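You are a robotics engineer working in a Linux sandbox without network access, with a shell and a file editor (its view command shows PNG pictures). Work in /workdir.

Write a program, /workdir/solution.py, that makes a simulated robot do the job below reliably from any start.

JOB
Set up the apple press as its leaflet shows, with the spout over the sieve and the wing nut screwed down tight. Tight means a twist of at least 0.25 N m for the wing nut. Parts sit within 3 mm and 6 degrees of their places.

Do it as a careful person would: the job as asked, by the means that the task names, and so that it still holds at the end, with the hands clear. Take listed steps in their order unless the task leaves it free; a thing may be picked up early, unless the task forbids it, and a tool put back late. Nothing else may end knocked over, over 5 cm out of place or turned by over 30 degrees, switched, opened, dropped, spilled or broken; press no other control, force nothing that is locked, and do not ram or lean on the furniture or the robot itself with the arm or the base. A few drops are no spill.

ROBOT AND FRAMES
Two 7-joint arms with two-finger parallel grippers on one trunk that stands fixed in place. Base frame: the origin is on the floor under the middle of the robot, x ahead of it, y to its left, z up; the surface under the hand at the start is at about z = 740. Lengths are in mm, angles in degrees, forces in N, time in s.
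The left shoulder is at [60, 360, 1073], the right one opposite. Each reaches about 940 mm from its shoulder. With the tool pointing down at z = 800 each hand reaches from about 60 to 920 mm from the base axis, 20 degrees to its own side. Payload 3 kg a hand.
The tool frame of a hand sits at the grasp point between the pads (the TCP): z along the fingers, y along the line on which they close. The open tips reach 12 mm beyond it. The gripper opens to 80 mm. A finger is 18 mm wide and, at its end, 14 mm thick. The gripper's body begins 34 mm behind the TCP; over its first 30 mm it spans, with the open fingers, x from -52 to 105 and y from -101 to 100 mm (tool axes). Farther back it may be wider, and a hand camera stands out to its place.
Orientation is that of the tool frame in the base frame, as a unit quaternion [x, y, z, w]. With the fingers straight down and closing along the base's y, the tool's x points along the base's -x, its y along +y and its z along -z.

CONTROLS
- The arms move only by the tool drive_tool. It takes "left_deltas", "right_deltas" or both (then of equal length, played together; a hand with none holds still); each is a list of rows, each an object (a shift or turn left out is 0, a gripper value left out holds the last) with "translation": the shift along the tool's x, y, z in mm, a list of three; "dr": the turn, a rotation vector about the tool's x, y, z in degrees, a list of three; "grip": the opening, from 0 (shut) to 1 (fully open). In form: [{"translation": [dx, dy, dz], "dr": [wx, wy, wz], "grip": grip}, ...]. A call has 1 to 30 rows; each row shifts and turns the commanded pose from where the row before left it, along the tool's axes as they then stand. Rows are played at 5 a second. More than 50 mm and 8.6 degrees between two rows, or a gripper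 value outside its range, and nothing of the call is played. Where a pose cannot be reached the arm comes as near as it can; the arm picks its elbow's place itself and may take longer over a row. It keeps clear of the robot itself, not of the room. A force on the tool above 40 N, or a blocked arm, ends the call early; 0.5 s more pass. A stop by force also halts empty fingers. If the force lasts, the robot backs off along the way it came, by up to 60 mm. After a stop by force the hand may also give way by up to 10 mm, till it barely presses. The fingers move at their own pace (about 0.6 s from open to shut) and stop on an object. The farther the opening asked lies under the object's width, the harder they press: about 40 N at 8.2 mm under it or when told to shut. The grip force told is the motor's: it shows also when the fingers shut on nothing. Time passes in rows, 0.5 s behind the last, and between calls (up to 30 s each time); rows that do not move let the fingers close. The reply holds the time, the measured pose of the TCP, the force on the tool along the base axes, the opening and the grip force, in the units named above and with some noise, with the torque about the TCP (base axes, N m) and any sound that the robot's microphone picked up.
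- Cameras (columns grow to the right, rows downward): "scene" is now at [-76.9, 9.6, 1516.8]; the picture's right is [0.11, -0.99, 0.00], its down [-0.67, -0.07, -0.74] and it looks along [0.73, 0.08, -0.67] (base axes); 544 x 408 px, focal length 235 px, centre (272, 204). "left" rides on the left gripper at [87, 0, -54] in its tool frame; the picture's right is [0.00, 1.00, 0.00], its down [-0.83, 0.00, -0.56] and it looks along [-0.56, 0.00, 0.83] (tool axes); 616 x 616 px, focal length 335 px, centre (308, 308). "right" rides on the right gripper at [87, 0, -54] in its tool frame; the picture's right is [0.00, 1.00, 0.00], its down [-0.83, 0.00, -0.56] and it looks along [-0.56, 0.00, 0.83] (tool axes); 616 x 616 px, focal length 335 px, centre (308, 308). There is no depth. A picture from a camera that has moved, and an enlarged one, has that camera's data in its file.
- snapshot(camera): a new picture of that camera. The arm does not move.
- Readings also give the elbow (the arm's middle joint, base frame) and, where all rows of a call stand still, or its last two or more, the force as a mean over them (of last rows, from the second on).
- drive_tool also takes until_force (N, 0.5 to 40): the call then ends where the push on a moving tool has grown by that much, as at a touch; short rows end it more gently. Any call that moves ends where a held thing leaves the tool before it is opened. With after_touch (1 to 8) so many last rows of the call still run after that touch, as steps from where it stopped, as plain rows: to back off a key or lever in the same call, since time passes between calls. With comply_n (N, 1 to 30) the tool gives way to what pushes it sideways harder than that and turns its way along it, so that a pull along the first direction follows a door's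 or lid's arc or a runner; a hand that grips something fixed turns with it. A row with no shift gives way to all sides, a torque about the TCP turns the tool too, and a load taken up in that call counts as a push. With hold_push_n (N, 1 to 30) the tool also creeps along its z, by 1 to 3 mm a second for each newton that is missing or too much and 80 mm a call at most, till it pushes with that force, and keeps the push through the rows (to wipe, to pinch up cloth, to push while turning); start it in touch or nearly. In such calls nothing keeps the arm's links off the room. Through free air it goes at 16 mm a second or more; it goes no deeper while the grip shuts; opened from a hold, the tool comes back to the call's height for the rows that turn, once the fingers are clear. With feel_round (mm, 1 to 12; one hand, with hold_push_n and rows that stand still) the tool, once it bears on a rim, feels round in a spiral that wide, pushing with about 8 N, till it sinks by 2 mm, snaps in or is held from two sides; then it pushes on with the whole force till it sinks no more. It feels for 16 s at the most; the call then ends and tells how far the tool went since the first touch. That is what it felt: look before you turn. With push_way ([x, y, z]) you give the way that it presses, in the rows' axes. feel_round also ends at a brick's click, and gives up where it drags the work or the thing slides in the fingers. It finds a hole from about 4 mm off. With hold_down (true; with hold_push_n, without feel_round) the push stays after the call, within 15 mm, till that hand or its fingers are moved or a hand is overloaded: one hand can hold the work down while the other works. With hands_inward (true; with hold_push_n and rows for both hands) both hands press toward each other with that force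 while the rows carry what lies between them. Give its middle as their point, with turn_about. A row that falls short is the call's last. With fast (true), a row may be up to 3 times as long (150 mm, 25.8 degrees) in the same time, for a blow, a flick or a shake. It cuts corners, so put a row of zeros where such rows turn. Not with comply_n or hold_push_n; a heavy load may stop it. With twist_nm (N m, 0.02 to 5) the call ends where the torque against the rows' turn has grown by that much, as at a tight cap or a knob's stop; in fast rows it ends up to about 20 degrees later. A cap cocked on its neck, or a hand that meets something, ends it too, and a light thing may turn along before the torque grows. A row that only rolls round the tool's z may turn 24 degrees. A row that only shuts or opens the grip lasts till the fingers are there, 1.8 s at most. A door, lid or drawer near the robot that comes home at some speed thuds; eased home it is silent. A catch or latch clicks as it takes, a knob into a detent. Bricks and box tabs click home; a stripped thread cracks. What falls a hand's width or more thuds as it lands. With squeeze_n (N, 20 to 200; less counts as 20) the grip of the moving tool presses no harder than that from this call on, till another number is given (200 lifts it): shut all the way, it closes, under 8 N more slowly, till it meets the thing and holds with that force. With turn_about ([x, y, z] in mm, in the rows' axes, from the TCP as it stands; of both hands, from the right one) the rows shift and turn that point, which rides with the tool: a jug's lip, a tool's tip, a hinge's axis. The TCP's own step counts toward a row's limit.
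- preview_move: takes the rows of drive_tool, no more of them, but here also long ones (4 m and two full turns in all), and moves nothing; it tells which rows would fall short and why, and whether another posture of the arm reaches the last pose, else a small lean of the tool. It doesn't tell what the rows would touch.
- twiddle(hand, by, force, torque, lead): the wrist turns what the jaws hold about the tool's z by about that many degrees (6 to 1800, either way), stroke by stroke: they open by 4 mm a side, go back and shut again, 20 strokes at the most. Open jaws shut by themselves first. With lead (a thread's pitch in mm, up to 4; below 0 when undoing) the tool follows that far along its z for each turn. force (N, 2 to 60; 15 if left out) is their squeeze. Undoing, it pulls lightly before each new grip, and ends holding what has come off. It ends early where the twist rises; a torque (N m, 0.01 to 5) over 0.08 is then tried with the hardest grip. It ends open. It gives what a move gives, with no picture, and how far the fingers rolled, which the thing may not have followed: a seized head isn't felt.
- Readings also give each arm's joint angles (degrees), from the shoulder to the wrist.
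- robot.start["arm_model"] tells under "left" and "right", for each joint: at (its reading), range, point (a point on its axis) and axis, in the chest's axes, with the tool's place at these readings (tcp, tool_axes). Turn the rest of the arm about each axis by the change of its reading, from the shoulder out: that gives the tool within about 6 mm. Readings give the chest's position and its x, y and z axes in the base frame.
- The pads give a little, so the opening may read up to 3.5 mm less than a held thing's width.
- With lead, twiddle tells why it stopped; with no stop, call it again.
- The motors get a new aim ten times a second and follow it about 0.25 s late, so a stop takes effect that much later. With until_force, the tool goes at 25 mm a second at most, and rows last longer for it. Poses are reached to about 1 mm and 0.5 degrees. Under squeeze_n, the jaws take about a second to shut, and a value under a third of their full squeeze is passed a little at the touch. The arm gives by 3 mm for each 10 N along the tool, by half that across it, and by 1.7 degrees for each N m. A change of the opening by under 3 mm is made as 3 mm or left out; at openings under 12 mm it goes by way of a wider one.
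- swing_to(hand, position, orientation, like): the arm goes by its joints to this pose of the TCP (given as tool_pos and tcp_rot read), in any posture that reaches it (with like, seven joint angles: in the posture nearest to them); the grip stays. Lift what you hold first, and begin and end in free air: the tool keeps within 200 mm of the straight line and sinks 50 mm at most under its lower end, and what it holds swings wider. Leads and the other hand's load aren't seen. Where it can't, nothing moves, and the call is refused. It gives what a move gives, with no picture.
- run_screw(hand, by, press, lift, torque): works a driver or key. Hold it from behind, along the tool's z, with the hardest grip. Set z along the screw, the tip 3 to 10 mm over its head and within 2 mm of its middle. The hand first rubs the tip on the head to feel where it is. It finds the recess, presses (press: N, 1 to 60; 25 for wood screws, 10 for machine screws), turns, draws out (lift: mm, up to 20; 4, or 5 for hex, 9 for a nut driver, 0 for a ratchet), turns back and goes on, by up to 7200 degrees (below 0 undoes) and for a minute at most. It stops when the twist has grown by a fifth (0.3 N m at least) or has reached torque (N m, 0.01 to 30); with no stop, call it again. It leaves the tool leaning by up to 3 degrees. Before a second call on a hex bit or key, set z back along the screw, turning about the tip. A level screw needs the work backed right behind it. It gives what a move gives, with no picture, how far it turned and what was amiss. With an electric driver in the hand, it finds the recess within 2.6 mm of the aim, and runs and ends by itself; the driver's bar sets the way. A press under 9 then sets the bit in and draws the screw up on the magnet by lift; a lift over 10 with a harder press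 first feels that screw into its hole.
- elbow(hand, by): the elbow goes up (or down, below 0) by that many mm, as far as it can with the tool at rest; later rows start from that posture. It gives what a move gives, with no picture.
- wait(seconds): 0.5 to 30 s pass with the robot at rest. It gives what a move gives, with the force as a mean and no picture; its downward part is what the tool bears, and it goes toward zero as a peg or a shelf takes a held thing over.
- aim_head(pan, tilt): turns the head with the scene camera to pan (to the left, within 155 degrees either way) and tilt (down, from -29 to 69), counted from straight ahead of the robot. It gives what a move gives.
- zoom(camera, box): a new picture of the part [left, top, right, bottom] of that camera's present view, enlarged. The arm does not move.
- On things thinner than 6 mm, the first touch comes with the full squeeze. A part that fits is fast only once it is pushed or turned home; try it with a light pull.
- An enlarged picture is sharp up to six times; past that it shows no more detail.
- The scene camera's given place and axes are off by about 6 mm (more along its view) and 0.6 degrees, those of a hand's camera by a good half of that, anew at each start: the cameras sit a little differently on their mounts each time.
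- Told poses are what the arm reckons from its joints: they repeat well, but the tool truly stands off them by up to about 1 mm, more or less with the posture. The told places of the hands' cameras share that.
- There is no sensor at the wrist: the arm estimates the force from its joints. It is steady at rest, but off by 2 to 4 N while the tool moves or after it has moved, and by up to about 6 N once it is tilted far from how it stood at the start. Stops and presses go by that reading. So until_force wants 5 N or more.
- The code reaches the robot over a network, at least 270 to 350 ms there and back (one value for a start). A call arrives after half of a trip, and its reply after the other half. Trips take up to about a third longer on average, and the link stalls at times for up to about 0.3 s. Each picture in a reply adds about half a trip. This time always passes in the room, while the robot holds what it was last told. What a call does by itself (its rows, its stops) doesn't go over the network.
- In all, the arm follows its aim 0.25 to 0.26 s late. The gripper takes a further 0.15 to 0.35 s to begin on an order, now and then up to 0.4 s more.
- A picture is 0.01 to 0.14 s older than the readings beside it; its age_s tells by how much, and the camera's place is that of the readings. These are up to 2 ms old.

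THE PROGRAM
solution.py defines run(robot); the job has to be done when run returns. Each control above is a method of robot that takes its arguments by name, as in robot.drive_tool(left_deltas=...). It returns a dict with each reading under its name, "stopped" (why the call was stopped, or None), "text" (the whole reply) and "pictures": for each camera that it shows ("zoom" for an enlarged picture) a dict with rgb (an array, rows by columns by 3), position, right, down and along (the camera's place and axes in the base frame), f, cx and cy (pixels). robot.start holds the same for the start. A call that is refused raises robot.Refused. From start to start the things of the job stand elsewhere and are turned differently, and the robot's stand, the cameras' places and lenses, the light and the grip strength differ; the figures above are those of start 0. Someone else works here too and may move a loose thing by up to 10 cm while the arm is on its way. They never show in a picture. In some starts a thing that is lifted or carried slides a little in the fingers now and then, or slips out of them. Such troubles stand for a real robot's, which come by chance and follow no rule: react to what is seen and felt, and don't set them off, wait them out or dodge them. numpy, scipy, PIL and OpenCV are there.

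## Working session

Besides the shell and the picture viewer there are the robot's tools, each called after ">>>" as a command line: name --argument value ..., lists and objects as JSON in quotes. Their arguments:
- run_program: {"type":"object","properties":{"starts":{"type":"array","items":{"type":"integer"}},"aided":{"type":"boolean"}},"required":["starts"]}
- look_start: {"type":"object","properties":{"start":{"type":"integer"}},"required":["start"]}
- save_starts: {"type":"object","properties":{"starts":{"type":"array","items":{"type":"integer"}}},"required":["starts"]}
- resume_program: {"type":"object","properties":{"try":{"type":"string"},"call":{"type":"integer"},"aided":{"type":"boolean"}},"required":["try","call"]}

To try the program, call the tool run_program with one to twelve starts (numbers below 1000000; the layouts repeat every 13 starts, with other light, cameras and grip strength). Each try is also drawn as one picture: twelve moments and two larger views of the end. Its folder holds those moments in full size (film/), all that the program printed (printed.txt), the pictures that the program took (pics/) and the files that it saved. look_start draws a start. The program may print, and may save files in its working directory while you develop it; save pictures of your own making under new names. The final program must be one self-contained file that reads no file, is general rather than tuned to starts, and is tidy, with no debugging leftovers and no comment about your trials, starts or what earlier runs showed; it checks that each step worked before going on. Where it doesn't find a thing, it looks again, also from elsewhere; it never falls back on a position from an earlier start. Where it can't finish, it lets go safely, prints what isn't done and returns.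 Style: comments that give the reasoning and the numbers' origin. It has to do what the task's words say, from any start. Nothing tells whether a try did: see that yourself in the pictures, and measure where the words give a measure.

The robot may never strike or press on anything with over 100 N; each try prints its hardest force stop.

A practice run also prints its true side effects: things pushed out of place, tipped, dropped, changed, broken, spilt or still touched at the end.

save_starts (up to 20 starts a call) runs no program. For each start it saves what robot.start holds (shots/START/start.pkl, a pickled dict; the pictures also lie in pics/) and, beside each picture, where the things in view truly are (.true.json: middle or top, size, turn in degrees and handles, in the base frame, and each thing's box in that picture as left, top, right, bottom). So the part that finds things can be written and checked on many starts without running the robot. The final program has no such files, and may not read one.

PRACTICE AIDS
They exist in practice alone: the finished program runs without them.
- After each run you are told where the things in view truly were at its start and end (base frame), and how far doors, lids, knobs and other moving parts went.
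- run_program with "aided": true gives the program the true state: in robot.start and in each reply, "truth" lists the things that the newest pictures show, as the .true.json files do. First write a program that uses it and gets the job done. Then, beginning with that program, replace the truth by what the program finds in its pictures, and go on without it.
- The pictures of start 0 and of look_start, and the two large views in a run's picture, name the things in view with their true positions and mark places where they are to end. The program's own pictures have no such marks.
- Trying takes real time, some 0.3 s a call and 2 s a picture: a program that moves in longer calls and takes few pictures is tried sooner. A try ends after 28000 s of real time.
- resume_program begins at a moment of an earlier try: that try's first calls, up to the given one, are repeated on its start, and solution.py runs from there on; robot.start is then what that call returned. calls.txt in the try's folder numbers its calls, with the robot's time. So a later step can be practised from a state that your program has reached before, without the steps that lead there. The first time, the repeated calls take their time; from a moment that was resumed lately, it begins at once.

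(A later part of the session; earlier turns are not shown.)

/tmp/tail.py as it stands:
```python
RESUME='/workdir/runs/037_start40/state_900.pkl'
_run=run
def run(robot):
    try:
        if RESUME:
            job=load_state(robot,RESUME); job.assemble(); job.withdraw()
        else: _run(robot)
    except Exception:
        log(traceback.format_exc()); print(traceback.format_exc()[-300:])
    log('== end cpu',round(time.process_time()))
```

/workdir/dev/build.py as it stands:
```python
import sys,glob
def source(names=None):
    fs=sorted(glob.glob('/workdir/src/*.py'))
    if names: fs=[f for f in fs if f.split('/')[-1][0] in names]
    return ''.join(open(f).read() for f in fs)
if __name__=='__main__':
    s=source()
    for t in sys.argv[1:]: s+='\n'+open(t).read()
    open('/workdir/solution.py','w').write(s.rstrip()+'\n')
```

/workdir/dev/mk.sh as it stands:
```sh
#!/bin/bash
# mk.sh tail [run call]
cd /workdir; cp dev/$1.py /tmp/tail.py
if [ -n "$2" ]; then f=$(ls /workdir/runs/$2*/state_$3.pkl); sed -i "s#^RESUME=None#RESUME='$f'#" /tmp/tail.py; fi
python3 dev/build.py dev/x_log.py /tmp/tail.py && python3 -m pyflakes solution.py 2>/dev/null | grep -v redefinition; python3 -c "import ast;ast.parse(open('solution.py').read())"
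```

```bash
cd /workdir && cat src/d_vision.py
```

```text
# ======================================================================================
# Vision: colours tell where to look, and a thing's edges, fitted to the picture, tell its pose.
# ======================================================================================
class View:
    """A picture, the camera's pose, and the camera's own hand: boxes in the frame in which the camera is at `mount`."""

    def __init__(self, picture, pose, boxes=(), mount=SAME):
        self.pose, self.f = pose, picture["f"]
        self.centre = np.array([picture["cx"], picture["cy"]]) - 0.5  # pixel middles lie at half numbers
        # In logarithms, a contrast doesn't depend on the light; the 25 keeps the grain of dark places down.
        self.rgb = cv2.GaussianBlur(np.asarray(picture["rgb"], np.float32) + 25, (0, 0), 0.8)
        self.tone = np.log(self.rgb)
        self.inside = np.pad(np.ones(np.array(self.tone.shape[:2]) - 8, np.uint8), 4)
        self.hand, self.free = Shape(), self.inside.copy()  # free: the pixels that show no hand
        for box in boxes:
            self.hand.solid(rectangle(*box.T[0], *box.T[1]), *box.T[2], inv(mount))
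            cv2.fillConvexPoly(self.free, cv2.convexHull(self.project(grid(*box.T), mount).round().astype(np.int32)), 0)
        green = self.tone[..., 1] - self.tone[..., [0, 2]].mean(2) > 0.05
        green &= self.tone[..., 1] - self.tone[..., 0] > 0.05
        relative = self.tone - np.median(self.tone[green] if green.any() else self.tone[0], axis=0)
        self.colours = np.dstack([relative[..., [0, 2]] - relative[..., [1]], relative.mean(2)])

    @property
    def eye(self):
        return self.pose[:3, 3]

    def project(self, points, pose=None):
        local = apply(inv(self.pose if pose is None else pose), points)
        return local[..., :2] / np.maximum(local[..., 2:], 1.0) * self.f + self.centre

    def pixel_size(self, point):
        return max(apply(inv(self.pose), point)[2], 20.0) / self.f

    def sample(self, image, pixels):
        u, v = np.moveaxis(np.rint(pixels).astype(int), -1, 0)
        return image[np.clip(v, 0, image.shape[0] - 1), np.clip(u, 0, image.shape[1] - 1)]

    def sees(self, points):
        return self.sample(self.free, self.project(points)) > 0

    def shows(self, colour, points):
        values = self.sample(self.colours, self.project(points))
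        return ((values > colour[0]) & (values < colour[1])).all(-1)


def outline(shape, T, view, others=()):
    """The edges of a shape at T that show in the view, with the things `others` in the way: their points,
    their normals in the picture, how plainly each shows, and which are drawn lines."""
    E = shape.edges
    points = apply(T, E[:, :3])
    along, face_a, face_b = (E[:, k:k + 3] @ T[:3, :3].T for k in (3, 6, 9))
    sight, rounding = view.eye - points, E[:, 12]
    front_a, front_b = ((face * sight).sum(1) > rounding for face in (face_a, face_b))
    # A rounded edge shows where the line of sight grazes it, or, if it is narrow, between two visible faces.
    grazed = front_a ^ front_b
    outward = np.cross(along, sight)
    sine = np.minimum(rounding / np.maximum(norm(outward), 1e-9), 1.0)[:, None]
    outward, facing = unit(outward), unit(np.cross(outward, along))
    outward *= np.where((outward * (face_a + face_b)).sum(1) < 0, -1, 1)[:, None]
    points = points + rounding[:, None] * np.where(grazed[:, None], outward * np.sqrt(1 - sine ** 2) + facing * sine,
                                                   unit(face_a + face_b))
    shown = (grazed | front_a & (rounding < 3)) & (view.sample(view.inside, view.project(points)) > 0)
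    for thing, pose in ((view.hand, view.pose), (shape, T), *others):
        shown[shown] = ~thing.hides(pose, points[shown], view.eye)
    points, drawn = points[shown], E[shown, 13] > 0
    tangent = view.project(points + along[shown] * 0.1) - view.project(points)
    foreshortening = norm(np.cross(along[shown], unit(sight[shown])))
    return points, unit(tangent[:, ::-1] * (1, -1)), np.where(grazed[shown] | drawn, 1.0, 0.4) * foreshortening, drawn


def edge_count(shape, T, views, others=()):
    return sum(len(outline(shape, T, view, others)[0]) for view in views)


def nearest_edges(view, pixels, normals, drawn, reach):
    """Searches along each normal, reach pixels each way, for a step of colour (or a red line): its offset and strength."""
    offsets = span(reach.max() + 3, 0.5)
    profile = 0
    for aside in (-1.5, 0, 1.5):
        at = pixels + aside * normals[:, ::-1] * (1, -1) * ~drawn[:, None]
        at = (at[:, None] + normals[:, None] * offsets[:, None]).astype(np.float32)
        profile = profile + cv2.remap(view.rgb, at[..., 0], at[..., 1], cv2.INTER_LINEAR,
                                      borderMode=cv2.BORDER_REPLICATE) / 3
    profile = profile / profile.mean(1, keepdims=True)  # not logarithms: they would shift a blurred edge
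    change = profile[:, 6:-4] - profile[:, 4:-6]
    grey = change.mean(2, keepdims=True)
    step = np.sqrt(grey[..., 0] ** 2 + 4 * ((change - grey) ** 2).sum(2))  # hue counts double: shadows have little
    red = profile[..., 0] - profile[..., 1]
    strength = np.where(drawn[:, None], np.maximum(2 * red[:, 5:-5] - red[:, :-10] - red[:, 10:], 0), step)
    offsets, middle = offsets[6:-6], strength[:, 1:-1]
    near = np.abs(offsets) / reach[:, None]
    peaks = (middle >= strength[:, 2:]) & (middle > strength[:, :-2]) & (near <= 1)
    merit = peaks * np.sqrt(middle) * np.exp(-1.4 * near ** 2)
    best = merit.argmax(1)
    a, b, c = (strength[np.arange(len(best)), best + k] for k in range(3))
    return offsets[best] + 0.25 * (a - c) / np.minimum(a - 2 * b + c, -1e-6), b * (merit.max(1) > 0)


def adjust(scene, spread, windows):
    """Robust least squares on edges.  scene(x) lists (shape, pose, view, camera pose, things in the way); x starts
    at 0 and is expected within spread; windows are the shrinking distances (mm) within which edges are looked for.
    Returns x and the share of the edges in view that were found where the fit has them."""
    spread = np.array(spread, float)
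    x, share = np.zeros(len(spread)), 0.0
    for window in windows:
        found, expected = {}, 0.0
        for k, (shape, T, view, camera, others) in enumerate(scene(x)):
            view.pose = camera
            points, normals, weights, drawn = outline(shape, T, view, others)
            if len(points) < 8:
                continue
            size, pixels = view.pixel_size(points.mean(0)), view.project(points)
            # Where a thing has drawn lines, its other edges are lumpy cloth: four times less exact.
            loose = np.where(drawn | ~shape.edges[:, 13].any(), 1.0, 4.0)
            reach = np.maximum(2, np.maximum(window, 0.6 * loose) / size)
            offsets, strength = nearest_edges(view, pixels, normals, drawn, reach)
            real = strength > 0.03  # the grain stays under this
            found[k] = [v[real] for v in (apply(inv(T), points), pixels + normals * offsets[:, None],
                                          normals * (size / loose[:, None]), weights,
                                          np.full(len(points), max(0.5, 0.6 * size)))]
            expected += weights[real | (view.sample(view.rgb, pixels).min(1) < 265)].sum()  # glare swallows edges
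        if not found:
            return x, 0.0

        def misfit(x):
            return np.concatenate([((view.project(apply(T, found[k][0]), camera) - found[k][1]) * found[k][2]).sum(1)
                                   for k, (_, T, view, camera, _) in enumerate(scene(x)) if k in found])

        weights, allowed = (np.concatenate([entry[k] for entry in found.values()]) for k in (3, 4))
        errors = misfit(x)
        J = np.stack([(misfit(x + step) - errors) / 0.01 for step in 0.01 * np.eye(len(x))], 1)
        for _ in range(3):
            w = weights / 0.3 ** 2 / (1 + (errors / (0.25 * window)) ** 2)  # an edge is good to 0.3 mm
            step = np.linalg.solve(J.T @ (J * w[:, None]) + np.diag(spread ** -2), J.T @ (errors * w) + x / spread ** 2)
            x, errors = x - step, errors - J @ step
        share = weights[np.abs(errors) < allowed].sum() / (expected + 4)  # a few edges prove little
    return x, share


def fit(shape, T, views, spread, others=(), frame=None, windows=(2.5, 1.5, 1.0, 0.7)):
    """Refines a pose.  spread: how far it may be off, along and about the axes of `frame` (level, if left out)."""
    frame = shift(*T[:3, 3]) if frame is None else frame
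    local = inv(frame) @ T

    def scene(x):
        return [(shape, frame @ nudged(SAME, x) @ local, view, view.pose, others) for view in views]

    x, share = adjust(scene, spread, windows)
    return scene(x)[0][1], share


def contrast_met(shape, poses, shifts, view, cell, others=(), most=200):
    """For each of the poses and each of its shifts: how much contrast up to `most` of the shape's edge points meet,
    in the picture scaled to cell mm a pixel."""
    shifts = np.broadcast_to(shifts, (len(poses), *shifts.shape[-2:]))
    middles = view.project(apply(poses[0], shape.middle) + shifts[0])
    size = view.pixel_size(apply(poses[0], shape.middle) + shifts[0].mean(0))
    margin = (1.3 * shape.radius + 25) / size
    low, high = (np.clip(v, 0, view.tone.shape[1::-1]).astype(int) for v in (middles.min(0) - margin, middles.max(0) + margin))
    scores = np.zeros(shifts.shape[:2])
    if (high - low).min() < 24:
        return scores
    scale = min(1.0, size / cell)
    small = cv2.resize(view.tone[low[1]:high[1], low[0]:high[0]], None, fx=scale, fy=scale, interpolation=cv2.INTER_AREA)
    small = cv2.GaussianBlur(small, (0, 0), 0.6)
    down, right = np.gradient(small + (small - small.mean(2, keepdims=True)), axis=(0, 1))
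    # Eight maps of the contrast across each direction, less that along it, and a ninth of red lines.
    maps = [norm(right * c + down * s) for c, s in arc(1.0, count=16)[:8].astype(np.float32)]
    maps = [np.maximum(maps[k] - maps[k - 4], 0) for k in range(8)]
    red = small[..., 0] - small[..., 1]
    maps.append(3 * np.maximum(red - cv2.GaussianBlur(red, (0, 0), 3), 0))
    maps = np.stack([cv2.GaussianBlur(m / (m + 0.08), (0, 0), 0.8) for m in maps])
    maps[:, [0, -1]] = maps[:, :, [0, -1]] = 0
    for k, T in enumerate(poses):
        points, normals, weights, drawn = (v[::1 + len(v) // most] for v in outline(shape, T, view, others))
        layer = np.where(drawn, 8, np.rint(np.arctan2(normals[:, 1], normals[:, 0]) * 8 / np.pi).astype(int) % 8)
        pixels = (view.project(points + shifts[k][:, None]) - low + 0.5) * scale
        u, v = np.moveaxis(np.clip(pixels, 0, np.array(maps.shape[:0:-1]) - 1).astype(int), -1, 0)
        scores[k] = maps[layer, v, u] @ np.sqrt(weights) / (np.sqrt(weights).sum() + most / 20)
    return scores


def scan(shape, poses, shifts, views, cell, others=(), handicap=0.0):
    """Tries each of the poses with each of the shifts, and returns the one whose edges meet the most contrast."""
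    scores = sum(contrast_met(shape, poses, shifts, view, cell, others) for view in views) - handicap
    i, j = np.unravel_index(scores.argmax(), scores.shape)
    return shift(*shifts[j]) @ poses[i]


def spun(kind, T, rotvecs):
    """The pose turned about the thing's middle by each of the rotation vectors.
    The pan turns about its hub: its rim then scores the same at every angle, and the spout decides."""
    about = shift(*apply(T, kind.shape.middle * (0, 0, 1) if kind is PAN else kind.shape.middle))
    return [about @ turn(rotvec) @ inv(about) @ T for rotvec in rotvecs]


def locate(kind, T, views, within, turned, others=(), rise=0.05):
    """The pose of a thing that rests within so many mm and degrees of T, and the share of its edges found."""
    stages = [(max(1.0, within / 10), within, turned)]
    if stages[0][0] > 1.0 or kind is BAG:
        stages.append((0.5, 3.0, 7.0) if kind is BAG else (1.0, 4.0, 9.0))  # the seam's zigzag is fine
    for cell, within, turned in stages:
        poses = spun(kind, T, np.outer(span(min(turned, kind.period / 2), 3.0 * cell), EZ))
        steps = span(within, 1.5 * cell)
        T = scan(kind.shape, poses, grid(steps, steps, [0]), views[:1], cell, others)
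    return fit(kind.shape, T, views, (3, 3, rise, 0.01, 0.01, 5 if kind.period else 0.01), others)


CELL = 4.0  # mm, of the maps of the table
AREA = np.arange(360, 1120, CELL), np.arange(-800, 800, CELL)  # what the two hands can reach of it, and a margin


def colour_map(colour, height, views):
    """For each cell of the level cut at this height: the share of the views in which it has that colour."""
    cells = grid(*AREA, [TABLE_Z + height])
    seen = np.array([view.sees(cells) for view in views])
    share = (np.array([view.shows(colour, cells) for view in views]) & seen).sum(0) / np.maximum(seen.sum(0), 1)
    return share.reshape(len(AREA[0]), -1).astype(np.float32)


def table_map(views):
    """The cells of the table top: the convex hull of its large green patches."""
    green = ndimage.binary_opening(colour_map(TABLE_COLOUR, 0, views) > 0.6, np.ones((7, 7)))
    top = np.zeros(green.shape, np.uint8)
    if green.any():
        cv2.fillConvexPoly(top, cv2.convexHull(np.argwhere(green)[:, ::-1].astype(np.int32)), 1)
    return top > 0


def likely_places(kind, views, where, known, number):
    """Poses on the cells `where`, and off the known things, at which the kind's footprint fits a patch of its colour.
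    The best come first."""
    patch = colour_map(kind.colour, kind.cut, views)
    rest = shift(*-apply(kind.rest, kind.shape.middle)[:2]) @ kind.rest
    skin = apply(rest, kind.shape.skin)
    half = int(norm(skin[:, :2]).max() / CELL) + 4
    angles = np.arange(0, kind.period, 15) if kind.period > 90 else [0]
    scores = []
    for angle in angles:
        inside, hull = np.zeros((2, 2 * half + 1, 2 * half + 1), np.uint8)
        at = np.rint(apply(turn(angle * EZ), skin)[:, 1::-1] / CELL + half).astype(np.int32)
        inside[at[:, 1], at[:, 0]] = 1
        inside = cv2.morphologyEx(inside, cv2.MORPH_CLOSE, np.ones((3, 3), np.uint8))
        cv2.fillConvexPoly(hull, cv2.convexHull(at), 1)
        around = cv2.dilate(hull, np.ones((7, 7), np.uint8)) - hull
        scores.append(cv2.filter2D(patch, -1, (inside / inside.sum() - around / around.sum()).astype(np.float32)))
    best = np.max(scores, 0) * where
    peaks = np.argwhere((best == ndimage.maximum_filter(best, 9)) & (best > 0.1))
    poses = (flat_pose(AREA[0][i], AREA[1][j], TABLE_Z, angles[np.argmax([s[i, j] for s in scores])]) @ rest
             for i, j in sorted(peaks, key=lambda at: -best[tuple(at)]))
    return list(itertools.islice((T for T in poses if not overlaps(kind, T, known, 0.3)), number))


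def best_views(kind, T, views, others):
    """The views that show much of a thing at T from near by, the best first."""
    def merit(view):
        return edge_count(kind.shape, T, [view], others) / norm(view.eye - T[:3, 3]) ** 0.5

    merits = [merit(view) for view in views]
    return [views[k] for k in np.argsort(merits)[::-1] if merits[k] > 0.5 * max(merits)]


def colour_share(kind, T, views):
    """How much of a thing at T has its kind's colour."""
    points = apply(T, kind.shape.skin[::5] * 0.95 + kind.shape.middle * 0.05)
    return np.mean([view.shows(kind.colour, points)[view.sees(points)].mean() for view in views])


def detect(kind, views, where, known, number, together=3, rise=0.05):
    """Up to `number` poses of things of this kind that rest on the table and aren't among the known (shape, pose)."""
    found = []
    for T in likely_places(kind, views, where, known, number + 2):
        others = [(shape, pose) for shape, pose in known if norm(pose[:3, 3] - T[:3, 3]) < 300]
        good = best_views(kind, T, views, others)[:together]
        if good:
            T, share = locate(kind, T, good, 18, 180, others, rise)
            found.append((share * min(1.0, 2 * colour_share(kind, T, good)), T))
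    poses = []
    for share, T in sorted(found, key=lambda entry: -entry[0]):
        if share > 0.42 and not overlaps(kind, T, known + [(kind.shape, pose) for pose in poses], 0.05):
            poses.append(T)
    return poses[:number]


def attitudes(kind, tilts):
    """A thing's turns, 22.5 degrees apart, that tilt it by these angles from the way it rests."""
    round_ = kind.period < 90 or kind is PAN
    turns = []
    for tilt in tilts:
        count = max(1, round(16 * np.sin(np.radians(tilt))))
        for own in [0] if round_ else np.arange(count) * 360 / count:
            T = turn(tilt * EX) @ turn(own * EZ) @ kind.rest
            if lean_of(kind, righted(kind, T)) > tilt - 1:  # otherwise a smaller tilt looks the same
                turns += [turn(yaw * EZ) @ T for yaw in ([0] if round_ and count == 1 else np.arange(0, 360, 22.5))]
    return turns


def find_fallen(kind, views, spot, known, tilts):
    """A thing that has come to lie within 150 mm of the spot, on the table or on known things, tilted by about one
    of these angles.  Returns its pose and how well the views bear it out (0 to 1)."""
    shape, step, half = kind.shape, 8.0, 36
    heights = np.full((2 * half + 1,) * 2, TABLE_Z)
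    for other, pose in known:
        points = apply(pose, other.skin[other.skin[:, 2] < 81])  # nothing stays on the spindle's tip
        at = np.clip(np.rint((points[:, :2] - spot[:2]) / step).astype(int) + half, 0, 2 * half)
        np.maximum.at(heights, tuple(at.T), points[:, 2])

    def coloured(points):
        return np.mean([view.shows(kind.colour, points) for view in views], 0)

    # Only the 500 places that show its colour best are tried; the beaker has none, and gets the nearest.
    cells = grid(span(18, 1), span(18, 1)).astype(int) + half
    ground = np.c_[spot[:2] + (cells - half) * step, heights[tuple(cells.T)]]
    promise = coloured(ground[:, None] + grid(span(12, 12), span(12, 12), [8, 24])).mean(1) - norm(cells - half) / 100
    cells, ground = (v[np.argsort(-promise)[:500]] for v in (cells, ground))
    poses, shifts, colours = [], [], []
    for T in attitudes(kind, tilts):
        points = (shape.skin[::1 + len(shape.skin) // 240] - shape.middle) @ T[:3, :3].T
        under = cells[:, None] + np.rint(0.85 * points[:, :2] / step).astype(int)  # 0.85: room to slide into a gap
        middles = np.c_[ground[:, :2], (heights[under[..., 0], under[..., 1]] - points[:, 2]).max(1)]
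        poses.append(shift(*middles[0] - apply(T, shape.middle)) @ T)
        shifts.append(middles - middles[0])
        colours.append(coloured(middles[:, None] + 0.85 * points[::10]).mean(1))
    if not poses:
        return None, 0.0
    shifts = np.array(shifts)
    scores = np.mean([contrast_met(shape, poses, shifts, view, 3.5, most=80) for view in views], 0) + 0.15 * np.array(colours)
    turns = np.array(poses)[:, :3, :3]
    found = []
    for enough in (0.85, 0.8, 0.7, 0.65, 0.6, 0.6, 0.6, 0.6):
        i, j = np.unravel_index(scores.argmax(), scores.shape)
        found.append(settle(kind, shift(*shifts[i, j]) @ poses[i], views, known))
        alike = np.einsum("nij,ij->n", turns, turns[i]) > 1 + 2 * np.cos(np.radians(35))
        scores[np.ix_(alike, norm(ground - ground[j]) < 25)] = 0
        if max(merit for _, merit in found) > enough:
            break
    return max(found, key=lambda entry: entry[1])


def settle(kind, T, views, known):
    """Refines a pose that may be off by 12 mm and 12 degrees in every way.  Returns it, and how well it is borne out."""
    others = [(shape, pose) for shape, pose in known if norm(pose[:2, 3] - T[:2, 3]) < 220]
    for cell in (2.4, 1.2, 0.6)[:3 if kind is BAG else 2]:  # the seam's zigzag is fine
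        poses = spun(kind, T, grid(*[span(4 * cell, 4 * cell)] * 3))
        T = scan(kind.shape, poses, grid(*[span(4 * cell, 1.33 * cell)] * 3), views, cell, others)
        if kind in (PAN, CAGE):  # where the spout or the slats are
            angles = span(kind.period / 2 if cell > 2 else 9, 2 * cell)
            T = scan(kind.shape, spun(kind, T, np.outer(angles, T[:3, 2])), np.zeros((1, 3)), views, cell, others)
    T, share = fit(kind.shape, T, views, (4, 4, 4, 6, 6, 6), others, windows=(3.5, 2.5, 1.5, 1.0, 0.7))
    T = righted(kind, T)
    if lean_of(kind, T) < 6 and abs(apply(T, kind.shape.skin)[:, 2].min() - TABLE_Z) < 5:  # it rests on the table
        resting = T @ inv(kind.rest)
        T = fit(kind.shape, flat_pose(*resting[:2, 3], TABLE_Z, yaw_of(resting)) @ kind.rest, views, (2, 2, 0.05, 0.01, 0.01, 3), others)[0]
    # What is mostly hidden, or lies inside another thing, fits by chance.
    shown, whole = (edge_count(kind.shape, T, views, hiding) for hiding in (others, ()))
    if overlaps(kind, T, others, 0.15, -2) or apply(T, kind.shape.skin)[:, 2].min() < TABLE_Z - 5:
        return T, 0.0
    return T, share * min(1.0, 2 * shown / max(whole, 1))


def overlaps(kind, T, things, share, gap=2.0):
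    points = apply(T, kind.shape.skin[::3])
    return any((shape.distance(pose, points) < gap).mean() > share for shape, pose in things if shape.solids)


def calibrate(shots, stand):
    """Where a hand camera truly sits, from its shots (view, tool pose) of the stand, which is roughly at `stand`.
    Returns the camera's pose in the tool's frame, the stand's pose and the share of edges found."""
    def solution(x):
        return CAMERA @ nudged(SAME, x[:6]), nudged(stand, np.r_[x[6:9], 0, 0, x[9]])

    def scene(x):
        mount, T = solution(x)
        return [(STAND.shape, T, view, shift(*wobble) @ tool @ mount, ())
                for (view, tool), wobble in zip(shots, x[10:].reshape(-1, 3))]

    # The task's figures: the mount is off by some 4 mm and 0.4 degrees, and the arm errs a little in each posture.
    spread = [4, 4, 4, 0.5, 0.5, 0.5, 8, 8, 0.3, 2] + [0.3] * 3 * len(shots)
    x, share = adjust(scene, spread, (12, 9, 7, 5, 4, 3, 2, 1.5, 1, 0.7))
    return *solution(x), share


def find_leaflet(views):
    """The leaflet's pose, or None.  It faces the robot, so its foot is a line with white behind and green in front."""
    white, green = colour_map(LEAFLET_COLOUR, 0, views), colour_map(TABLE_COLOUR, 0, views)
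    found = []
    for yaw in span(30, 2):
        behind, before = strips = np.zeros((2, 131, 131), np.float32)
        for strip, (x0, x1) in zip(strips, ((2, 24), (-24, -2))):
            corners = rectangle(x0, x1, -210, 210) @ turn(-yaw * EZ)[:2, :2]
            cv2.fillConvexPoly(strip, np.rint(corners[:, ::-1] / CELL + 65).astype(np.int32), 1)
            strip /= strip.sum()
        score = sum(cv2.filter2D(colour, -1, weights, borderType=cv2.BORDER_CONSTANT)
                    for colour, weights in ((white, 2 * behind - before), (green, before - behind)))
        i, j = np.unravel_index(score.argmax(), score.shape)
        found.append((score[i, j], flat_pose(AREA[0][i], AREA[1][j], TABLE_Z, yaw) @ shift(96.5)))
    score, pose = max(found, key=lambda entry: entry[0])
    return pose if score > 1.8 else None  # a perfect foot scores 3


def clutter(views, top, known):
    """Points on whatever else stands on the table (the leaflet, fruit), and a fence along its far edges.

    A spot in the air is free if any view shows the green table behind it; it is taken if a view shows
    something there that is neither the table nor a known thing, and it stands on other such spots."""
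    leaflet = [(LEAFLET_SHAPE, pose) for pose in [find_leaflet(views)] if pose is not None]
    xs, ys, zs = AREA[0][::3], AREA[1][::3], TABLE_Z + np.arange(36, 320, 12)
    spots = grid(xs, ys, zs)
    free, strange = np.zeros((2, len(spots)), bool)
    for view in views:
        unknown = view.free.copy()
        for shape, pose in known + leaflet:
            pixels = view.project(apply(pose, shape.skin))
            if np.abs(pixels).max() < 3000:  # not behind the camera
                cv2.fillConvexPoly(unknown, cv2.convexHull(pixels.astype(np.int32)), 0)
        free |= view.shows(TABLE_COLOUR, spots) & view.sees(spots)
        strange |= view.sample(cv2.erode(unknown, np.ones((9, 9), np.uint8)), view.project(spots)) > 0
    free, strange = (v.reshape(len(xs), len(ys), -1) for v in (free, strange))
    top = top[::3, ::3]
    base = ndimage.binary_opening(strange[..., 0] & ~free[..., 0] & ndimage.binary_erosion(top, iterations=3))
    taken = np.logical_and.accumulate(~free, axis=2) & base[..., None]
    taken &= ~ndimage.binary_erosion(taken)
    # Beyond the table there may be walls, except toward the robot.
    fence = ndimage.binary_dilation(top, iterations=3) & ~ndimage.binary_dilation(top, iterations=2)
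    fence &= np.arange(len(xs))[:, None] > np.argwhere(top)[:, 0].min() + 8
    taken[..., ::2] |= fence[..., None]
    return np.vstack([spots[taken.ravel()]] + [apply(pose, shape.skin) for shape, pose in leaflet])
```

```bash
cd /workdir && rm -rf /tmp/src_046 && cp -r src /tmp/src_046 && bash dev/mk.sh x_run && df -h /workdir | tail -1
```

```text
/dev/vda        252G  6.1G   76G   8% /
```

>>> run_program --starts '[39,42,49,51,58,59]' --aided true

```text
start 39: the program ran to its end; ended at 1413 s after 569 calls; force stops 0; side effects: none; picture: runs/046_start39/film.png
truly, at the start (base frame, mm): press stand middle [657.0, 27.0, 873.0], turned -89.0 degrees; juice beaker middle [592.0, 168.0, 765.0], turned -175.0 degrees; juice sieve middle [576.0, 280.0, 753.0], turned -87.0 degrees; drip pan middle [747.0, 256.0, 751.0], turned 79.0 degrees; slatted cage middle [761.0, -158.0, 780.0], turned -16.0 degrees; apple pulp bag middle [638.0, 513.0, 776.0], turned -144.0 degrees; half-moon board middle [703.0, -326.0, 756.0], turned -89.0 degrees; apple pulp bag middle [833.0, 457.0, 776.0], turned -78.0 degrees; half-moon board middle [902.0, -286.0, 756.0], turned 115.0 degrees; pressing block middle [506.0, -28.0, 750.0], turned 89.0 degrees; pressing block middle [853.0, -28.0, 750.0], turned -32.0 degrees; pressing block middle [581.0, -236.0, 750.0], turned -11.0 degrees; pressing block middle [921.0, -165.0, 750.0], turned 107.0 degrees; pressure plate middle [615.0, -357.0, 750.0], turned 101.0 degrees; wing nut middle [520.0, 455.0, 755.0], turned 87.0 degrees
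truly, at the end (base frame, mm): press stand middle [657.0, 27.0, 873.0], turned -89.0 degrees; juice beaker middle [584.0, 25.0, 783.0], turned 157.0 degrees; juice sieve middle [584.0, 26.0, 803.0], turned -70.0 degrees; drip pan middle [676.0, 27.0, 831.0], turned -88.0 degrees; slatted cage middle [688.0, 28.0, 863.0], turned -161.0 degrees; apple pulp bag middle [661.0, 27.0, 859.0], turned 91.0 degrees; half-moon board middle [661.0, 26.0, 911.0], turned 91.0 degrees; apple pulp bag middle [714.0, 29.0, 859.0], turned -89.0 degrees; half-moon board middle [716.0, 28.0, 911.0], turned -89.0 degrees; pressing block middle [688.0, 52.0, 937.0], turned 2.0 degrees; pressing block middle [689.0, 4.0, 937.0], turned -179.0 degrees; pressing block middle [710.0, 28.0, 957.0], turned -88.0 degrees; pressing block middle [665.0, 26.0, 957.0], turned 92.0 degrees; pressure plate middle [687.0, 27.0, 977.0], turned 133.0 degrees; wing nut middle [687.0, 27.0, 1007.0], turned 124.0 degrees
Looking again: the fingers did not close on a beaker as they should.
Looking again: a drip pan slipped out of the fingers.
Looking again: a block slipped out of the fingers.
The press is set up and the nut is tight.

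start 42: the program ran to its end; ended at 1069 s after 458 calls; force stops 0; side effects: none; picture: runs/046_start42/film.png
truly, at the start (base frame, mm): press stand middle [625.0, 120.0, 873.0], turned 90.0 degrees; juice beaker middle [536.0, 307.0, 765.0], turned 79.0 degrees; juice sieve middle [540.0, 445.0, 753.0], turned -80.0 degrees; drip pan middle [698.0, 354.0, 751.0], turned -97.0 degrees; slatted cage middle [783.0, -52.0, 780.0], turned -93.0 degrees; apple pulp bag middle [736.0, 544.0, 776.0], turned -94.0 degrees; half-moon board middle [659.0, -282.0, 756.0], turned 3.0 degrees; apple pulp bag middle [923.0, 422.0, 776.0], turned -98.0 degrees; half-moon board middle [836.0, 156.0, 756.0], turned 29.0 degrees; pressing block middle [684.0, -194.0, 750.0], turned 54.0 degrees; pressing block middle [674.0, -86.0, 750.0], turned -113.0 degrees; pressing block middle [853.0, -183.0, 750.0], turned -44.0 degrees; pressing block middle [758.0, -363.0, 750.0], turned 8.0 degrees; pressure plate middle [577.0, -182.0, 750.0], turned -132.0 degrees; wing nut middle [646.0, 560.0, 755.0], turned 150.0 degrees
truly, at the end (base frame, mm): press stand middle [625.0, 120.0, 873.0], turned 90.0 degrees; juice beaker middle [697.0, 120.0, 783.0], turned 109.0 degrees; juice sieve middle [697.0, 120.0, 803.0], turned -64.0 degrees; drip pan middle [607.0, 120.0, 831.0], turned 90.0 degrees; slatted cage middle [596.0, 120.0, 863.0], turned -36.0 degrees; apple pulp bag middle [624.0, 120.0, 859.0], turned -89.0 degrees; half-moon board middle [623.0, 119.0, 911.0], turned -89.0 degrees; apple pulp bag middle [567.0, 120.0, 859.0], turned 91.0 degrees; half-moon board middle [569.0, 119.0, 911.0], turned 90.0 degrees; pressing block middle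 [597.0, 96.0, 937.0], turned -179.0 degrees; pressing block middle [618.0, 119.0, 957.0], turned -89.0 degrees; pressing block middle [596.0, 143.0, 937.0], turned 1.0 degrees; pressing block middle [573.0, 119.0, 957.0], turned 90.0 degrees; pressure plate middle [595.0, 119.0, 977.0], turned -105.0 degrees; wing nut middle [595.0, 120.0, 1007.0], turned 95.0 degrees
Looking again: the fingers did not close on a half-moon board as they should.
The press is set up and the nut is tight.

start 49: the program ran to its end; ended at 1580 s after 634 calls; force stops 8, the hardest at 45 N; side effects: none; picture: runs/046_start49/film.png
truly, at the start (base frame, mm): press stand middle [577.0, 53.0, 873.0], turned -86.0 degrees; juice beaker middle [505.0, 498.0, 765.0], turned 88.0 degrees; juice sieve middle [542.0, 291.0, 753.0], turned -93.0 degrees; drip pan middle [785.0, 258.0, 751.0], turned -94.0 degrees; slatted cage middle [791.0, -159.0, 780.0], turned 42.0 degrees; apple pulp bag middle [619.0, 197.0, 776.0], turned -177.0 degrees; half-moon board middle [671.0, -472.0, 756.0], turned -176.0 degrees; apple pulp bag middle [754.0, 432.0, 776.0], turned 110.0 degrees; half-moon board middle [775.0, -357.0, 756.0], turned 101.0 degrees; pressing block middle [493.0, -146.0, 750.0], turned -85.0 degrees; pressing block middle [454.0, -254.0, 750.0], turned -81.0 degrees; pressing block middle [587.0, -175.0, 750.0], turned 134.0 degrees; pressing block middle [609.0, -285.0, 750.0], turned 115.0 degrees; pressure plate middle [511.0, -379.0, 750.0], turned 161.0 degrees; wing nut middle [583.0, 456.0, 755.0], turned 90.0 degrees
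truly, at the end (base frame, mm): press stand middle [639.0, 58.0, 873.0], turned -86.0 degrees; juice beaker middle [567.0, 54.0, 783.0], turned -44.0 degrees; juice sieve middle [568.0, 54.0, 803.0], turned -75.0 degrees; drip pan middle [658.0, 60.0, 831.0], turned -86.0 degrees; slatted cage middle [672.0, 61.0, 863.0], turned 37.0 degrees; half-moon board middle [700.0, 62.0, 911.0], turned -87.0 degrees; half-moon board middle [643.0, 59.0, 911.0], turned 93.0 degrees; pressing block middle [662.0, 82.0, 937.0], turned 2.0 degrees; pressing block middle [689.0, 62.0, 957.0], turned -88.0 degrees; pressing block middle [662.0, 38.0, 937.0], turned 1.0 degrees; pressing block middle [637.0, 60.0, 957.0], turned 91.0 degrees; pressure plate middle [668.0, 60.0, 977.0], turned -135.0 degrees; wing nut middle [669.0, 60.0, 1008.0], turned -174.0 degrees
Looking again: the fingers met something on their way to a drip pan.
Looking again: the fingers met something on their way to a drip pan.
Looking again: the fingers met something on their way to a drip pan.
Looking again: the fingers met something on their way to a drip pan.
Looking again: a pulp bag was not where it had been.
Looking again: the nut is not seen on the spindle.
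Looking again: a wing nut is stuck.
Looking again: the left hand was stopped on its way: stopped in row 4 (left hand): the force on the tool passed its limit at 40 N (the readings are from after the stop); the commanded pose is now the measured one.
Looking again: the left hand was stopped on its way: stopped in row 4 (left hand): the force on the tool passed its limit at 41 N (the readings are from after the stop); the commanded pose is now the measured one.
Looking again: the left hand was stopped on its way: stopped in row 3 (left hand): the force on the tool passed its limit at 41 N (the readings are from after the stop); the commanded pose is now the measured one.
Looking again: the left hand was stopped on its way: stopped in row 3 (left hand): the force on the tool passed its limit at 45 N (the readings are from after the stop); the commanded pose is now the measured one.
Looking again: the left hand was stopped on its way: stopped in row 4 (left hand): the force on the tool passed its limit at 40 N (the readings are from after the stop); the commanded pose is now the measured one.
Looking again: the left hand was stopped on its way: stopped in row 4 (left hand): the force on the tool passed its limit at 40 N (the readings are from after the stop); the commanded pose is now the measured one.
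Looking again: the left hand was stopped on its way: stopped in row 4 (left hand): the force on the tool passed its limit at 40 N (the readings are from after the stop); the commanded pose is now the measured one.
Giving up: the left hand was stopped on its way: stopped in row 4 (left hand): the force on the tool passed its limit at 40 N (the readings are from after the stop); the commanded pose is now the measured one. Not done: placing a wing nut, tightening the nut.

start 51: the program ran to its end; ended at 1190 s after 490 calls; force stops 0; side effects: none; picture: runs/046_start51/film.png
truly, at the start (base frame, mm): press stand middle [641.0, -29.0, 873.0], turned 95.0 degrees; juice beaker middle [517.0, 218.0, 765.0], turned 31.0 degrees; juice sieve middle [756.0, 348.0, 753.0], turned -83.0 degrees; drip pan middle [798.0, 210.0, 751.0], turned 91.0 degrees; slatted cage middle [756.0, -214.0, 780.0], turned -4.0 degrees; apple pulp bag middle [632.0, 215.0, 776.0], turned 75.0 degrees; half-moon board middle [663.0, -442.0, 756.0], turned -162.0 degrees; apple pulp bag middle [817.0, 465.0, 776.0], turned -146.0 degrees; half-moon board middle [868.0, -362.0, 756.0], turned 79.0 degrees; pressing block middle [639.0, -235.0, 750.0], turned 99.0 degrees; pressing block middle [468.0, -21.0, 750.0], turned 103.0 degrees; pressing block middle [517.0, -187.0, 750.0], turned 111.0 degrees; pressing block middle [580.0, -288.0, 750.0], turned -80.0 degrees; pressure plate middle [461.0, -477.0, 750.0], turned -121.0 degrees; wing nut middle [619.0, 411.0, 755.0], turned -160.0 degrees
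truly, at the end (base frame, mm): press stand middle [641.0, -29.0, 873.0], turned 95.0 degrees; juice beaker middle [714.0, -23.0, 783.0], turned 110.0 degrees; juice sieve middle [715.0, -22.0, 803.0], turned 126.0 degrees; drip pan middle [623.0, -32.0, 831.0], turned 94.0 degrees; slatted cage middle [611.0, -31.0, 863.0], turned 167.0 degrees; apple pulp bag middle [584.0, -33.0, 859.0], turned 94.0 degrees; half-moon board middle [638.0, -30.0, 911.0], turned -85.0 degrees; half-moon board middle [584.0, -34.0, 911.0], turned 95.0 degrees; pressing block middle [612.0, -53.0, 937.0], turned -176.0 degrees; pressing block middle [634.0, -30.0, 957.0], turned 95.0 degrees; pressing block middle [588.0, -34.0, 957.0], turned -86.0 degrees; pressing block middle [609.0, -9.0, 937.0], turned -175.0 degrees; pressure plate middle [611.0, -32.0, 977.0], turned -40.0 degrees; wing nut middle [611.0, -32.0, 1007.0], turned -100.0 degrees
Looking again: a pulp bag has slid too far in the fingers.
Looking again: a half-moon board slipped out of the fingers.
The press is set up and the nut is tight.

start 58: the program ran to its end; ended at 954 s after 394 calls; force stops 0; side effects: none; picture: runs/046_start58/film.png
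truly, at the start (base frame, mm): press stand middle [595.0, 104.0, 873.0], turned -88.0 degrees; juice beaker middle [516.0, 264.0, 765.0], turned -101.0 degrees; juice sieve middle [827.0, 326.0, 753.0], turned 124.0 degrees; drip pan middle [666.0, 341.0, 751.0], turned -99.0 degrees; slatted cage middle [740.0, -86.0, 780.0], turned -166.0 degrees; apple pulp bag middle [717.0, 511.0, 776.0], turned 134.0 degrees; half-moon board middle [637.0, -245.0, 756.0], turned -95.0 degrees; apple pulp bag middle [958.0, 343.0, 776.0], turned 2.0 degrees; half-moon board middle [696.0, -429.0, 756.0], turned -147.0 degrees; pressing block middle [790.0, 81.0, 750.0], turned -24.0 degrees; pressing block middle [533.0, -253.0, 750.0], turned -166.0 degrees; pressing block middle [620.0, -111.0, 750.0], turned -69.0 degrees; pressing block middle [759.0, -255.0, 750.0], turned 169.0 degrees; pressure plate middle [513.0, -346.0, 750.0], turned 137.0 degrees; wing nut middle [526.0, 383.0, 755.0], turned -83.0 degrees
truly, at the end (base frame, mm): press stand middle [595.0, 104.0, 873.0], turned -88.0 degrees; juice beaker middle [522.0, 102.0, 783.0], turned -129.0 degrees; juice sieve middle [522.0, 102.0, 803.0], turned 111.0 degrees; drip pan middle [614.0, 104.0, 831.0], turned -88.0 degrees; slatted cage middle [626.0, 106.0, 863.0], turned -106.0 degrees; apple pulp bag middle [598.0, 105.0, 859.0], turned 92.0 degrees; half-moon board middle [598.0, 105.0, 911.0], turned 92.0 degrees; half-moon board middle [653.0, 106.0, 911.0], turned -88.0 degrees; pressing block middle [603.0, 105.0, 957.0], turned -88.0 degrees; pressing block middle [626.0, 129.0, 937.0], turned 2.0 degrees; pressing block middle [649.0, 105.0, 957.0], turned -88.0 degrees; pressing block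 middle [626.0, 83.0, 937.0], turned -178.0 degrees; pressure plate middle [626.0, 105.0, 977.0], turned -116.0 degrees; wing nut middle [625.0, 105.0, 1007.0], turned -62.0 degrees
The press is set up and the nut is tight.

start 59: the program ran to its end; ended at 1172 s after 476 calls; force stops 0; side effects: none; picture: runs/046_start59/film.png
truly, at the start (base frame, mm): press stand middle [606.0, 54.0, 873.0], turned -91.0 degrees; juice beaker middle [515.0, 220.0, 765.0], turned -60.0 degrees; juice sieve middle [542.0, 338.0, 753.0], turned 28.0 degrees; drip pan middle [696.0, 268.0, 751.0], turned 164.0 degrees; slatted cage middle [757.0, -142.0, 780.0], turned -26.0 degrees; apple pulp bag middle [600.0, 532.0, 776.0], turned 110.0 degrees; half-moon board middle [596.0, -216.0, 756.0], turned 82.0 degrees; apple pulp bag middle [805.0, 498.0, 776.0], turned 78.0 degrees; half-moon board middle [735.0, -295.0, 756.0], turned -1.0 degrees; pressing block middle [823.0, 34.0, 750.0], turned 6.0 degrees; pressing block middle [507.0, -129.0, 750.0], turned 1.0 degrees; pressing block middle [510.0, -231.0, 750.0], turned 69.0 degrees; pressing block middle [612.0, -451.0, 750.0], turned 123.0 degrees; pressure plate middle [488.0, -348.0, 750.0], turned 0.0 degrees; wing nut middle [460.0, 396.0, 755.0], turned 96.0 degrees
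truly, at the end (base frame, mm): press stand middle [606.0, 54.0, 873.0], turned -91.0 degrees; juice beaker middle [533.0, 55.0, 783.0], turned -91.0 degrees; juice sieve middle [534.0, 55.0, 803.0], turned -93.0 degrees; drip pan middle [624.0, 53.0, 831.0], turned -91.0 degrees; slatted cage middle [637.0, 52.0, 863.0], turned 178.0 degrees; half-moon board middle [608.0, 53.0, 911.0], turned 89.0 degrees; apple pulp bag middle [608.0, 54.0, 859.0], turned 88.0 degrees; half-moon board middle [664.0, 52.0, 911.0], turned -91.0 degrees; pressing block middle [614.0, 54.0, 957.0], turned -91.0 degrees; pressing block middle [659.0, 54.0, 957.0], turned 89.0 degrees; pressing block middle [637.0, 77.0, 937.0], turned 179.0 degrees; pressing block middle [636.0, 30.0, 937.0], turned -1.0 degrees; pressure plate middle [636.0, 53.0, 977.0], turned 103.0 degrees; wing nut middle [636.0, 53.0, 1007.0], turned 88.0 degrees
Looking again: the fingers did not close on a block as they should.
The press is set up and the nut is tight.
```

```bash
cd /workdir; python3 dev/lg.py 046_start49 0 200 1 | grep -v 'fallen\|wait' | cut -c1-170 | head -90
```

```text
# 046_start49
calib [-6.42 2.21 9.18 0.12 0.33 0.32] [606.72 54.41 740.16] 4.122582507301425 0.8949079491868539
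calib [-4.54 2.14 -0.29 -0.17 -0.07 -0.05] [606.86 54.53 740.29] 4.129075301671647 0.9058762854354794
 45 fit bag share=0.25 d=[ 0.68 -1.21 -0. 0. 0. -0.74] at=[613.64 775.84 740. ] yaw=-171.7 tilt=0.0
 45 fit beaker share=0.73 d=[ 0.15 0.43 -0.01 -0. -0. 0. ] at=[505.55 497.63 739.99] yaw=0.0 tilt=0.0
 45 fit beaker share=0.20 d=[-0.33 -1.28 -0. 0. -0. -0. ] at=[684.87 743.92 740. ] yaw=-0.0 tilt=0.0
45 == take beaker left g4 cost=0.1 from [505.55 497.63 739.99] yaw -180 to [504.33 47.12 758.29] yaw 49 cpu=13
 47 fit beaker share=0.85 d=[-0.37 0.3 0.01 -0. -0. -0. ] at=[505.18 497.92 740.01] yaw=-180.0 tilt=0.0
 51 fit beaker share=0.94 d=[-0.16 -0.17 -0.09 0.01 0.04 0.03] at=[505.29 498.06 740.2 ] yaw=-179.9 tilt=0.1
52 == put [504.33 47.12 758.29] 49.1
 55 fit beaker share=0.90 d=[-0.01 -0.01 0.04 0. 0.09 0. ] at=[505.46 47.58 829.05] yaw=49.1 tilt=0.3
 57 fit beaker share=0.87 d=[-0.06 0. 0.02 0. -0.01 0. ] at=[503.57 47.32 769.15] yaw=49.4 tilt=0.0
 62 fit beaker share=0.82 d=[-0.55 0.66 -0.02 0. -0. 0. ] at=[503.77 46.28 758.27] yaw=49.1 tilt=0.0
 62 fit beaker share=0.88 d=[-0.51 -0.78 -0.26 0.28 -0.23 0. ] at=[503.81 46.34 758.03] yaw=49.1 tilt=0.4
 62 fit beaker share=0.88 d=[ 0.02 0.04 -0.26 0.27 -0.23 0. ] at=[503.79 46.32 758.01] yaw=49.1 tilt=0.4
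 verdict beaker True [-0.7 -0.9 -0.3] 0.0 0.4
62 == take sieve left g2 cost=0.1 from [542.77 290.59 740.02] yaw 120 to [504.33 47.12 789.99] yaw 139 cpu=15
 64 fit sieve share=0.91 d=[-0.05 -0.13 0. -0. -0. -0. ] at=[542.73 290.46 740.03] yaw=120.0 tilt=0.0
 68 fit sieve share=0.90 d=[-0.28 0.31 -0.18 -0.04 -0.22 -0.04] at=[542.88 290.39 740.38] yaw=120.1 tilt=0.3
69 == put [504.33 47.12 789.99] 139.1
 71 fit sieve share=0.93 d=[-0.15 0.01 -0.03 0.01 -0.2 -0. ] at=[503.33 46.24 846.12] yaw=138.7 tilt=0.6
 73 fit sieve share=0.93 d=[-0.05 0. 0.01 0.01 -0.06 0. ] at=[504.67 47.5 812.93] yaw=139.2 tilt=0.2
 75 t=173 l n=1 u p=[504.0,47.1,821.6] F=[-0.2,-1.4,-3.2] o=57.0 STOP1 the force on the tool 
 78 fit sieve share=0.89 d=[-0.15 -0.02 0.01 -0. -0. -0. ] at=[504.18 47.1 789.99] yaw=139.1 tilt=0.0
 78 fit sieve share=0.89 d=[-0.07 -0.09 -0. -0.2 -0.24 -0. ] at=[504.25 47.03 789.98] yaw=139.1 tilt=0.3
 78 fit sieve share=0.89 d=[ 0.08 -0.08 -0.01 -0.19 -0.21 -0. ] at=[504.26 47.03 789.98] yaw=139.1 tilt=0.3
 verdict sieve True [-0.1 -0. -0. ] -0.0 0.3
78 == take drip pan left g48 cost=2.1 from [797.2 256.52 739.96] yaw 176 to [660. 338.9 740. ] yaw -90 cpu=20
 80 fit pan share=0.81 d=[-0.28 -0.32 0.06 -0. -0. -0.26] at=[796.92 257.7 740.02] yaw=176.2 tilt=0.0
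 84 fit pan share=0.92 d=[-0.48 0.67 0.26 -0.13 -0.17 -0.32] at=[797.46 258.17 740.16] yaw=176.6 tilt=0.3
85 == lay_down
 87 fit pan share=0.88 d=[-0.1 0.14 0.79 -0.55 0.09 -0.07] at=[658.56 339.73 783.91] yaw=-89.4 tilt=0.8
 91 fit pan share=0.83 d=[-0.03 -0.95 0.01 0. -0. 0.63] at=[659.97 339.45 740.01] yaw=-89.4 tilt=0.0
91 == take drip pan left g19 cost=2.0 from [659.97 339.45 740.01] yaw -89 to [606.86 54.53 820.29] yaw -176 cpu=25
 93 fit pan share=0.73 d=[-0.33 0.13 -0.06 0. -0. 0.19] at=[661.14 339.59 739.95] yaw=-89.2 tilt=0.0
 94 t=226 l n=3 u p=[732.9,364.5,809.1] F=[-1.0,-1.7,0.4] o=15.6 STOP2 the force on the tool 
94 TROUBLE take the fingers met something on their way to a drip pan
94 == recover
94 == search drip pan
103 !! find_at drip pan (array([660.55,328.17,751.27]),0)
116 !! confirm drip pan (array([660.48,328.11,751.24]),0,array([0.,0.,1.])) truth ([661.0,328.0,751.0],0)
116 !! verdict drip pan False [ -84.1 -269. -80.2] 86.7 0.0
116 == inspect
 verdict sieve True [-0.6 -0.1 0.5] 0.0 0.3
129 == take drip pan left g18 cost=2.2 from [660.33 339.01 740.04] yaw -89 to [606.86 54.53 820.29] yaw -176 cpu=43
 131 fit pan share=0.82 d=[ 0.54 0.3 -0.07 0. -0. 0.17] at=[660.87 339.3 739.98] yaw=-89.0 tilt=0.0
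 132 t=326 l n=3 u p=[732.4,364.5,806.2] F=[-1.2,-2.4,1.2] o=15.6 STOP3 the force on the tool 
132 TROUBLE take the fingers met something on their way to a drip pan
132 == recover
132 == search drip pan
141 !! find_at drip pan (array([660.49,328.1 ,751.27]),0)
154 !! confirm drip pan (array([660.54,328.08,751.29]),0,array([0.,0.,1.])) truth ([661.0,328.0,751.0],0)
154 !! verdict drip pan False [ -84.1 -269. -80.2] 86.6 0.0
154 == inspect
 verdict sieve True [-0.3 -0.1 0.8] 0.0 0.2
167 == take drip pan left g10 cost=2.3 from [660.39 338.98 740.09] yaw -89 to [606.86 54.53 820.29] yaw -176 cpu=62
 169 fit pan share=0.74 d=[ 0.57 0.24 -0.07 0. -0. 0.04] at=[660.96 339.22 740.02] yaw=-89.2 tilt=0.0
 170 t=427 l n=3 u p=[737.6,338.0,780.6] F=[-0.6,-1.4,-1.3] o=15.6 STOP3 the force on the tool 
170 TROUBLE take the fingers met something on their way to a drip pan
170 == recover
170 == search drip pan
180 !! find_at drip pan (array([660.68,328.19,751.24]),0)
193 !! confirm drip pan (array([660.76,328.16,751.31]),0,array([-0.,0.,1.])) truth ([661.0,328.0,751.0],0)
193 !! verdict drip pan False [ -84.4 -269. -80.2] 86.6 0.0
193 == inspect
```

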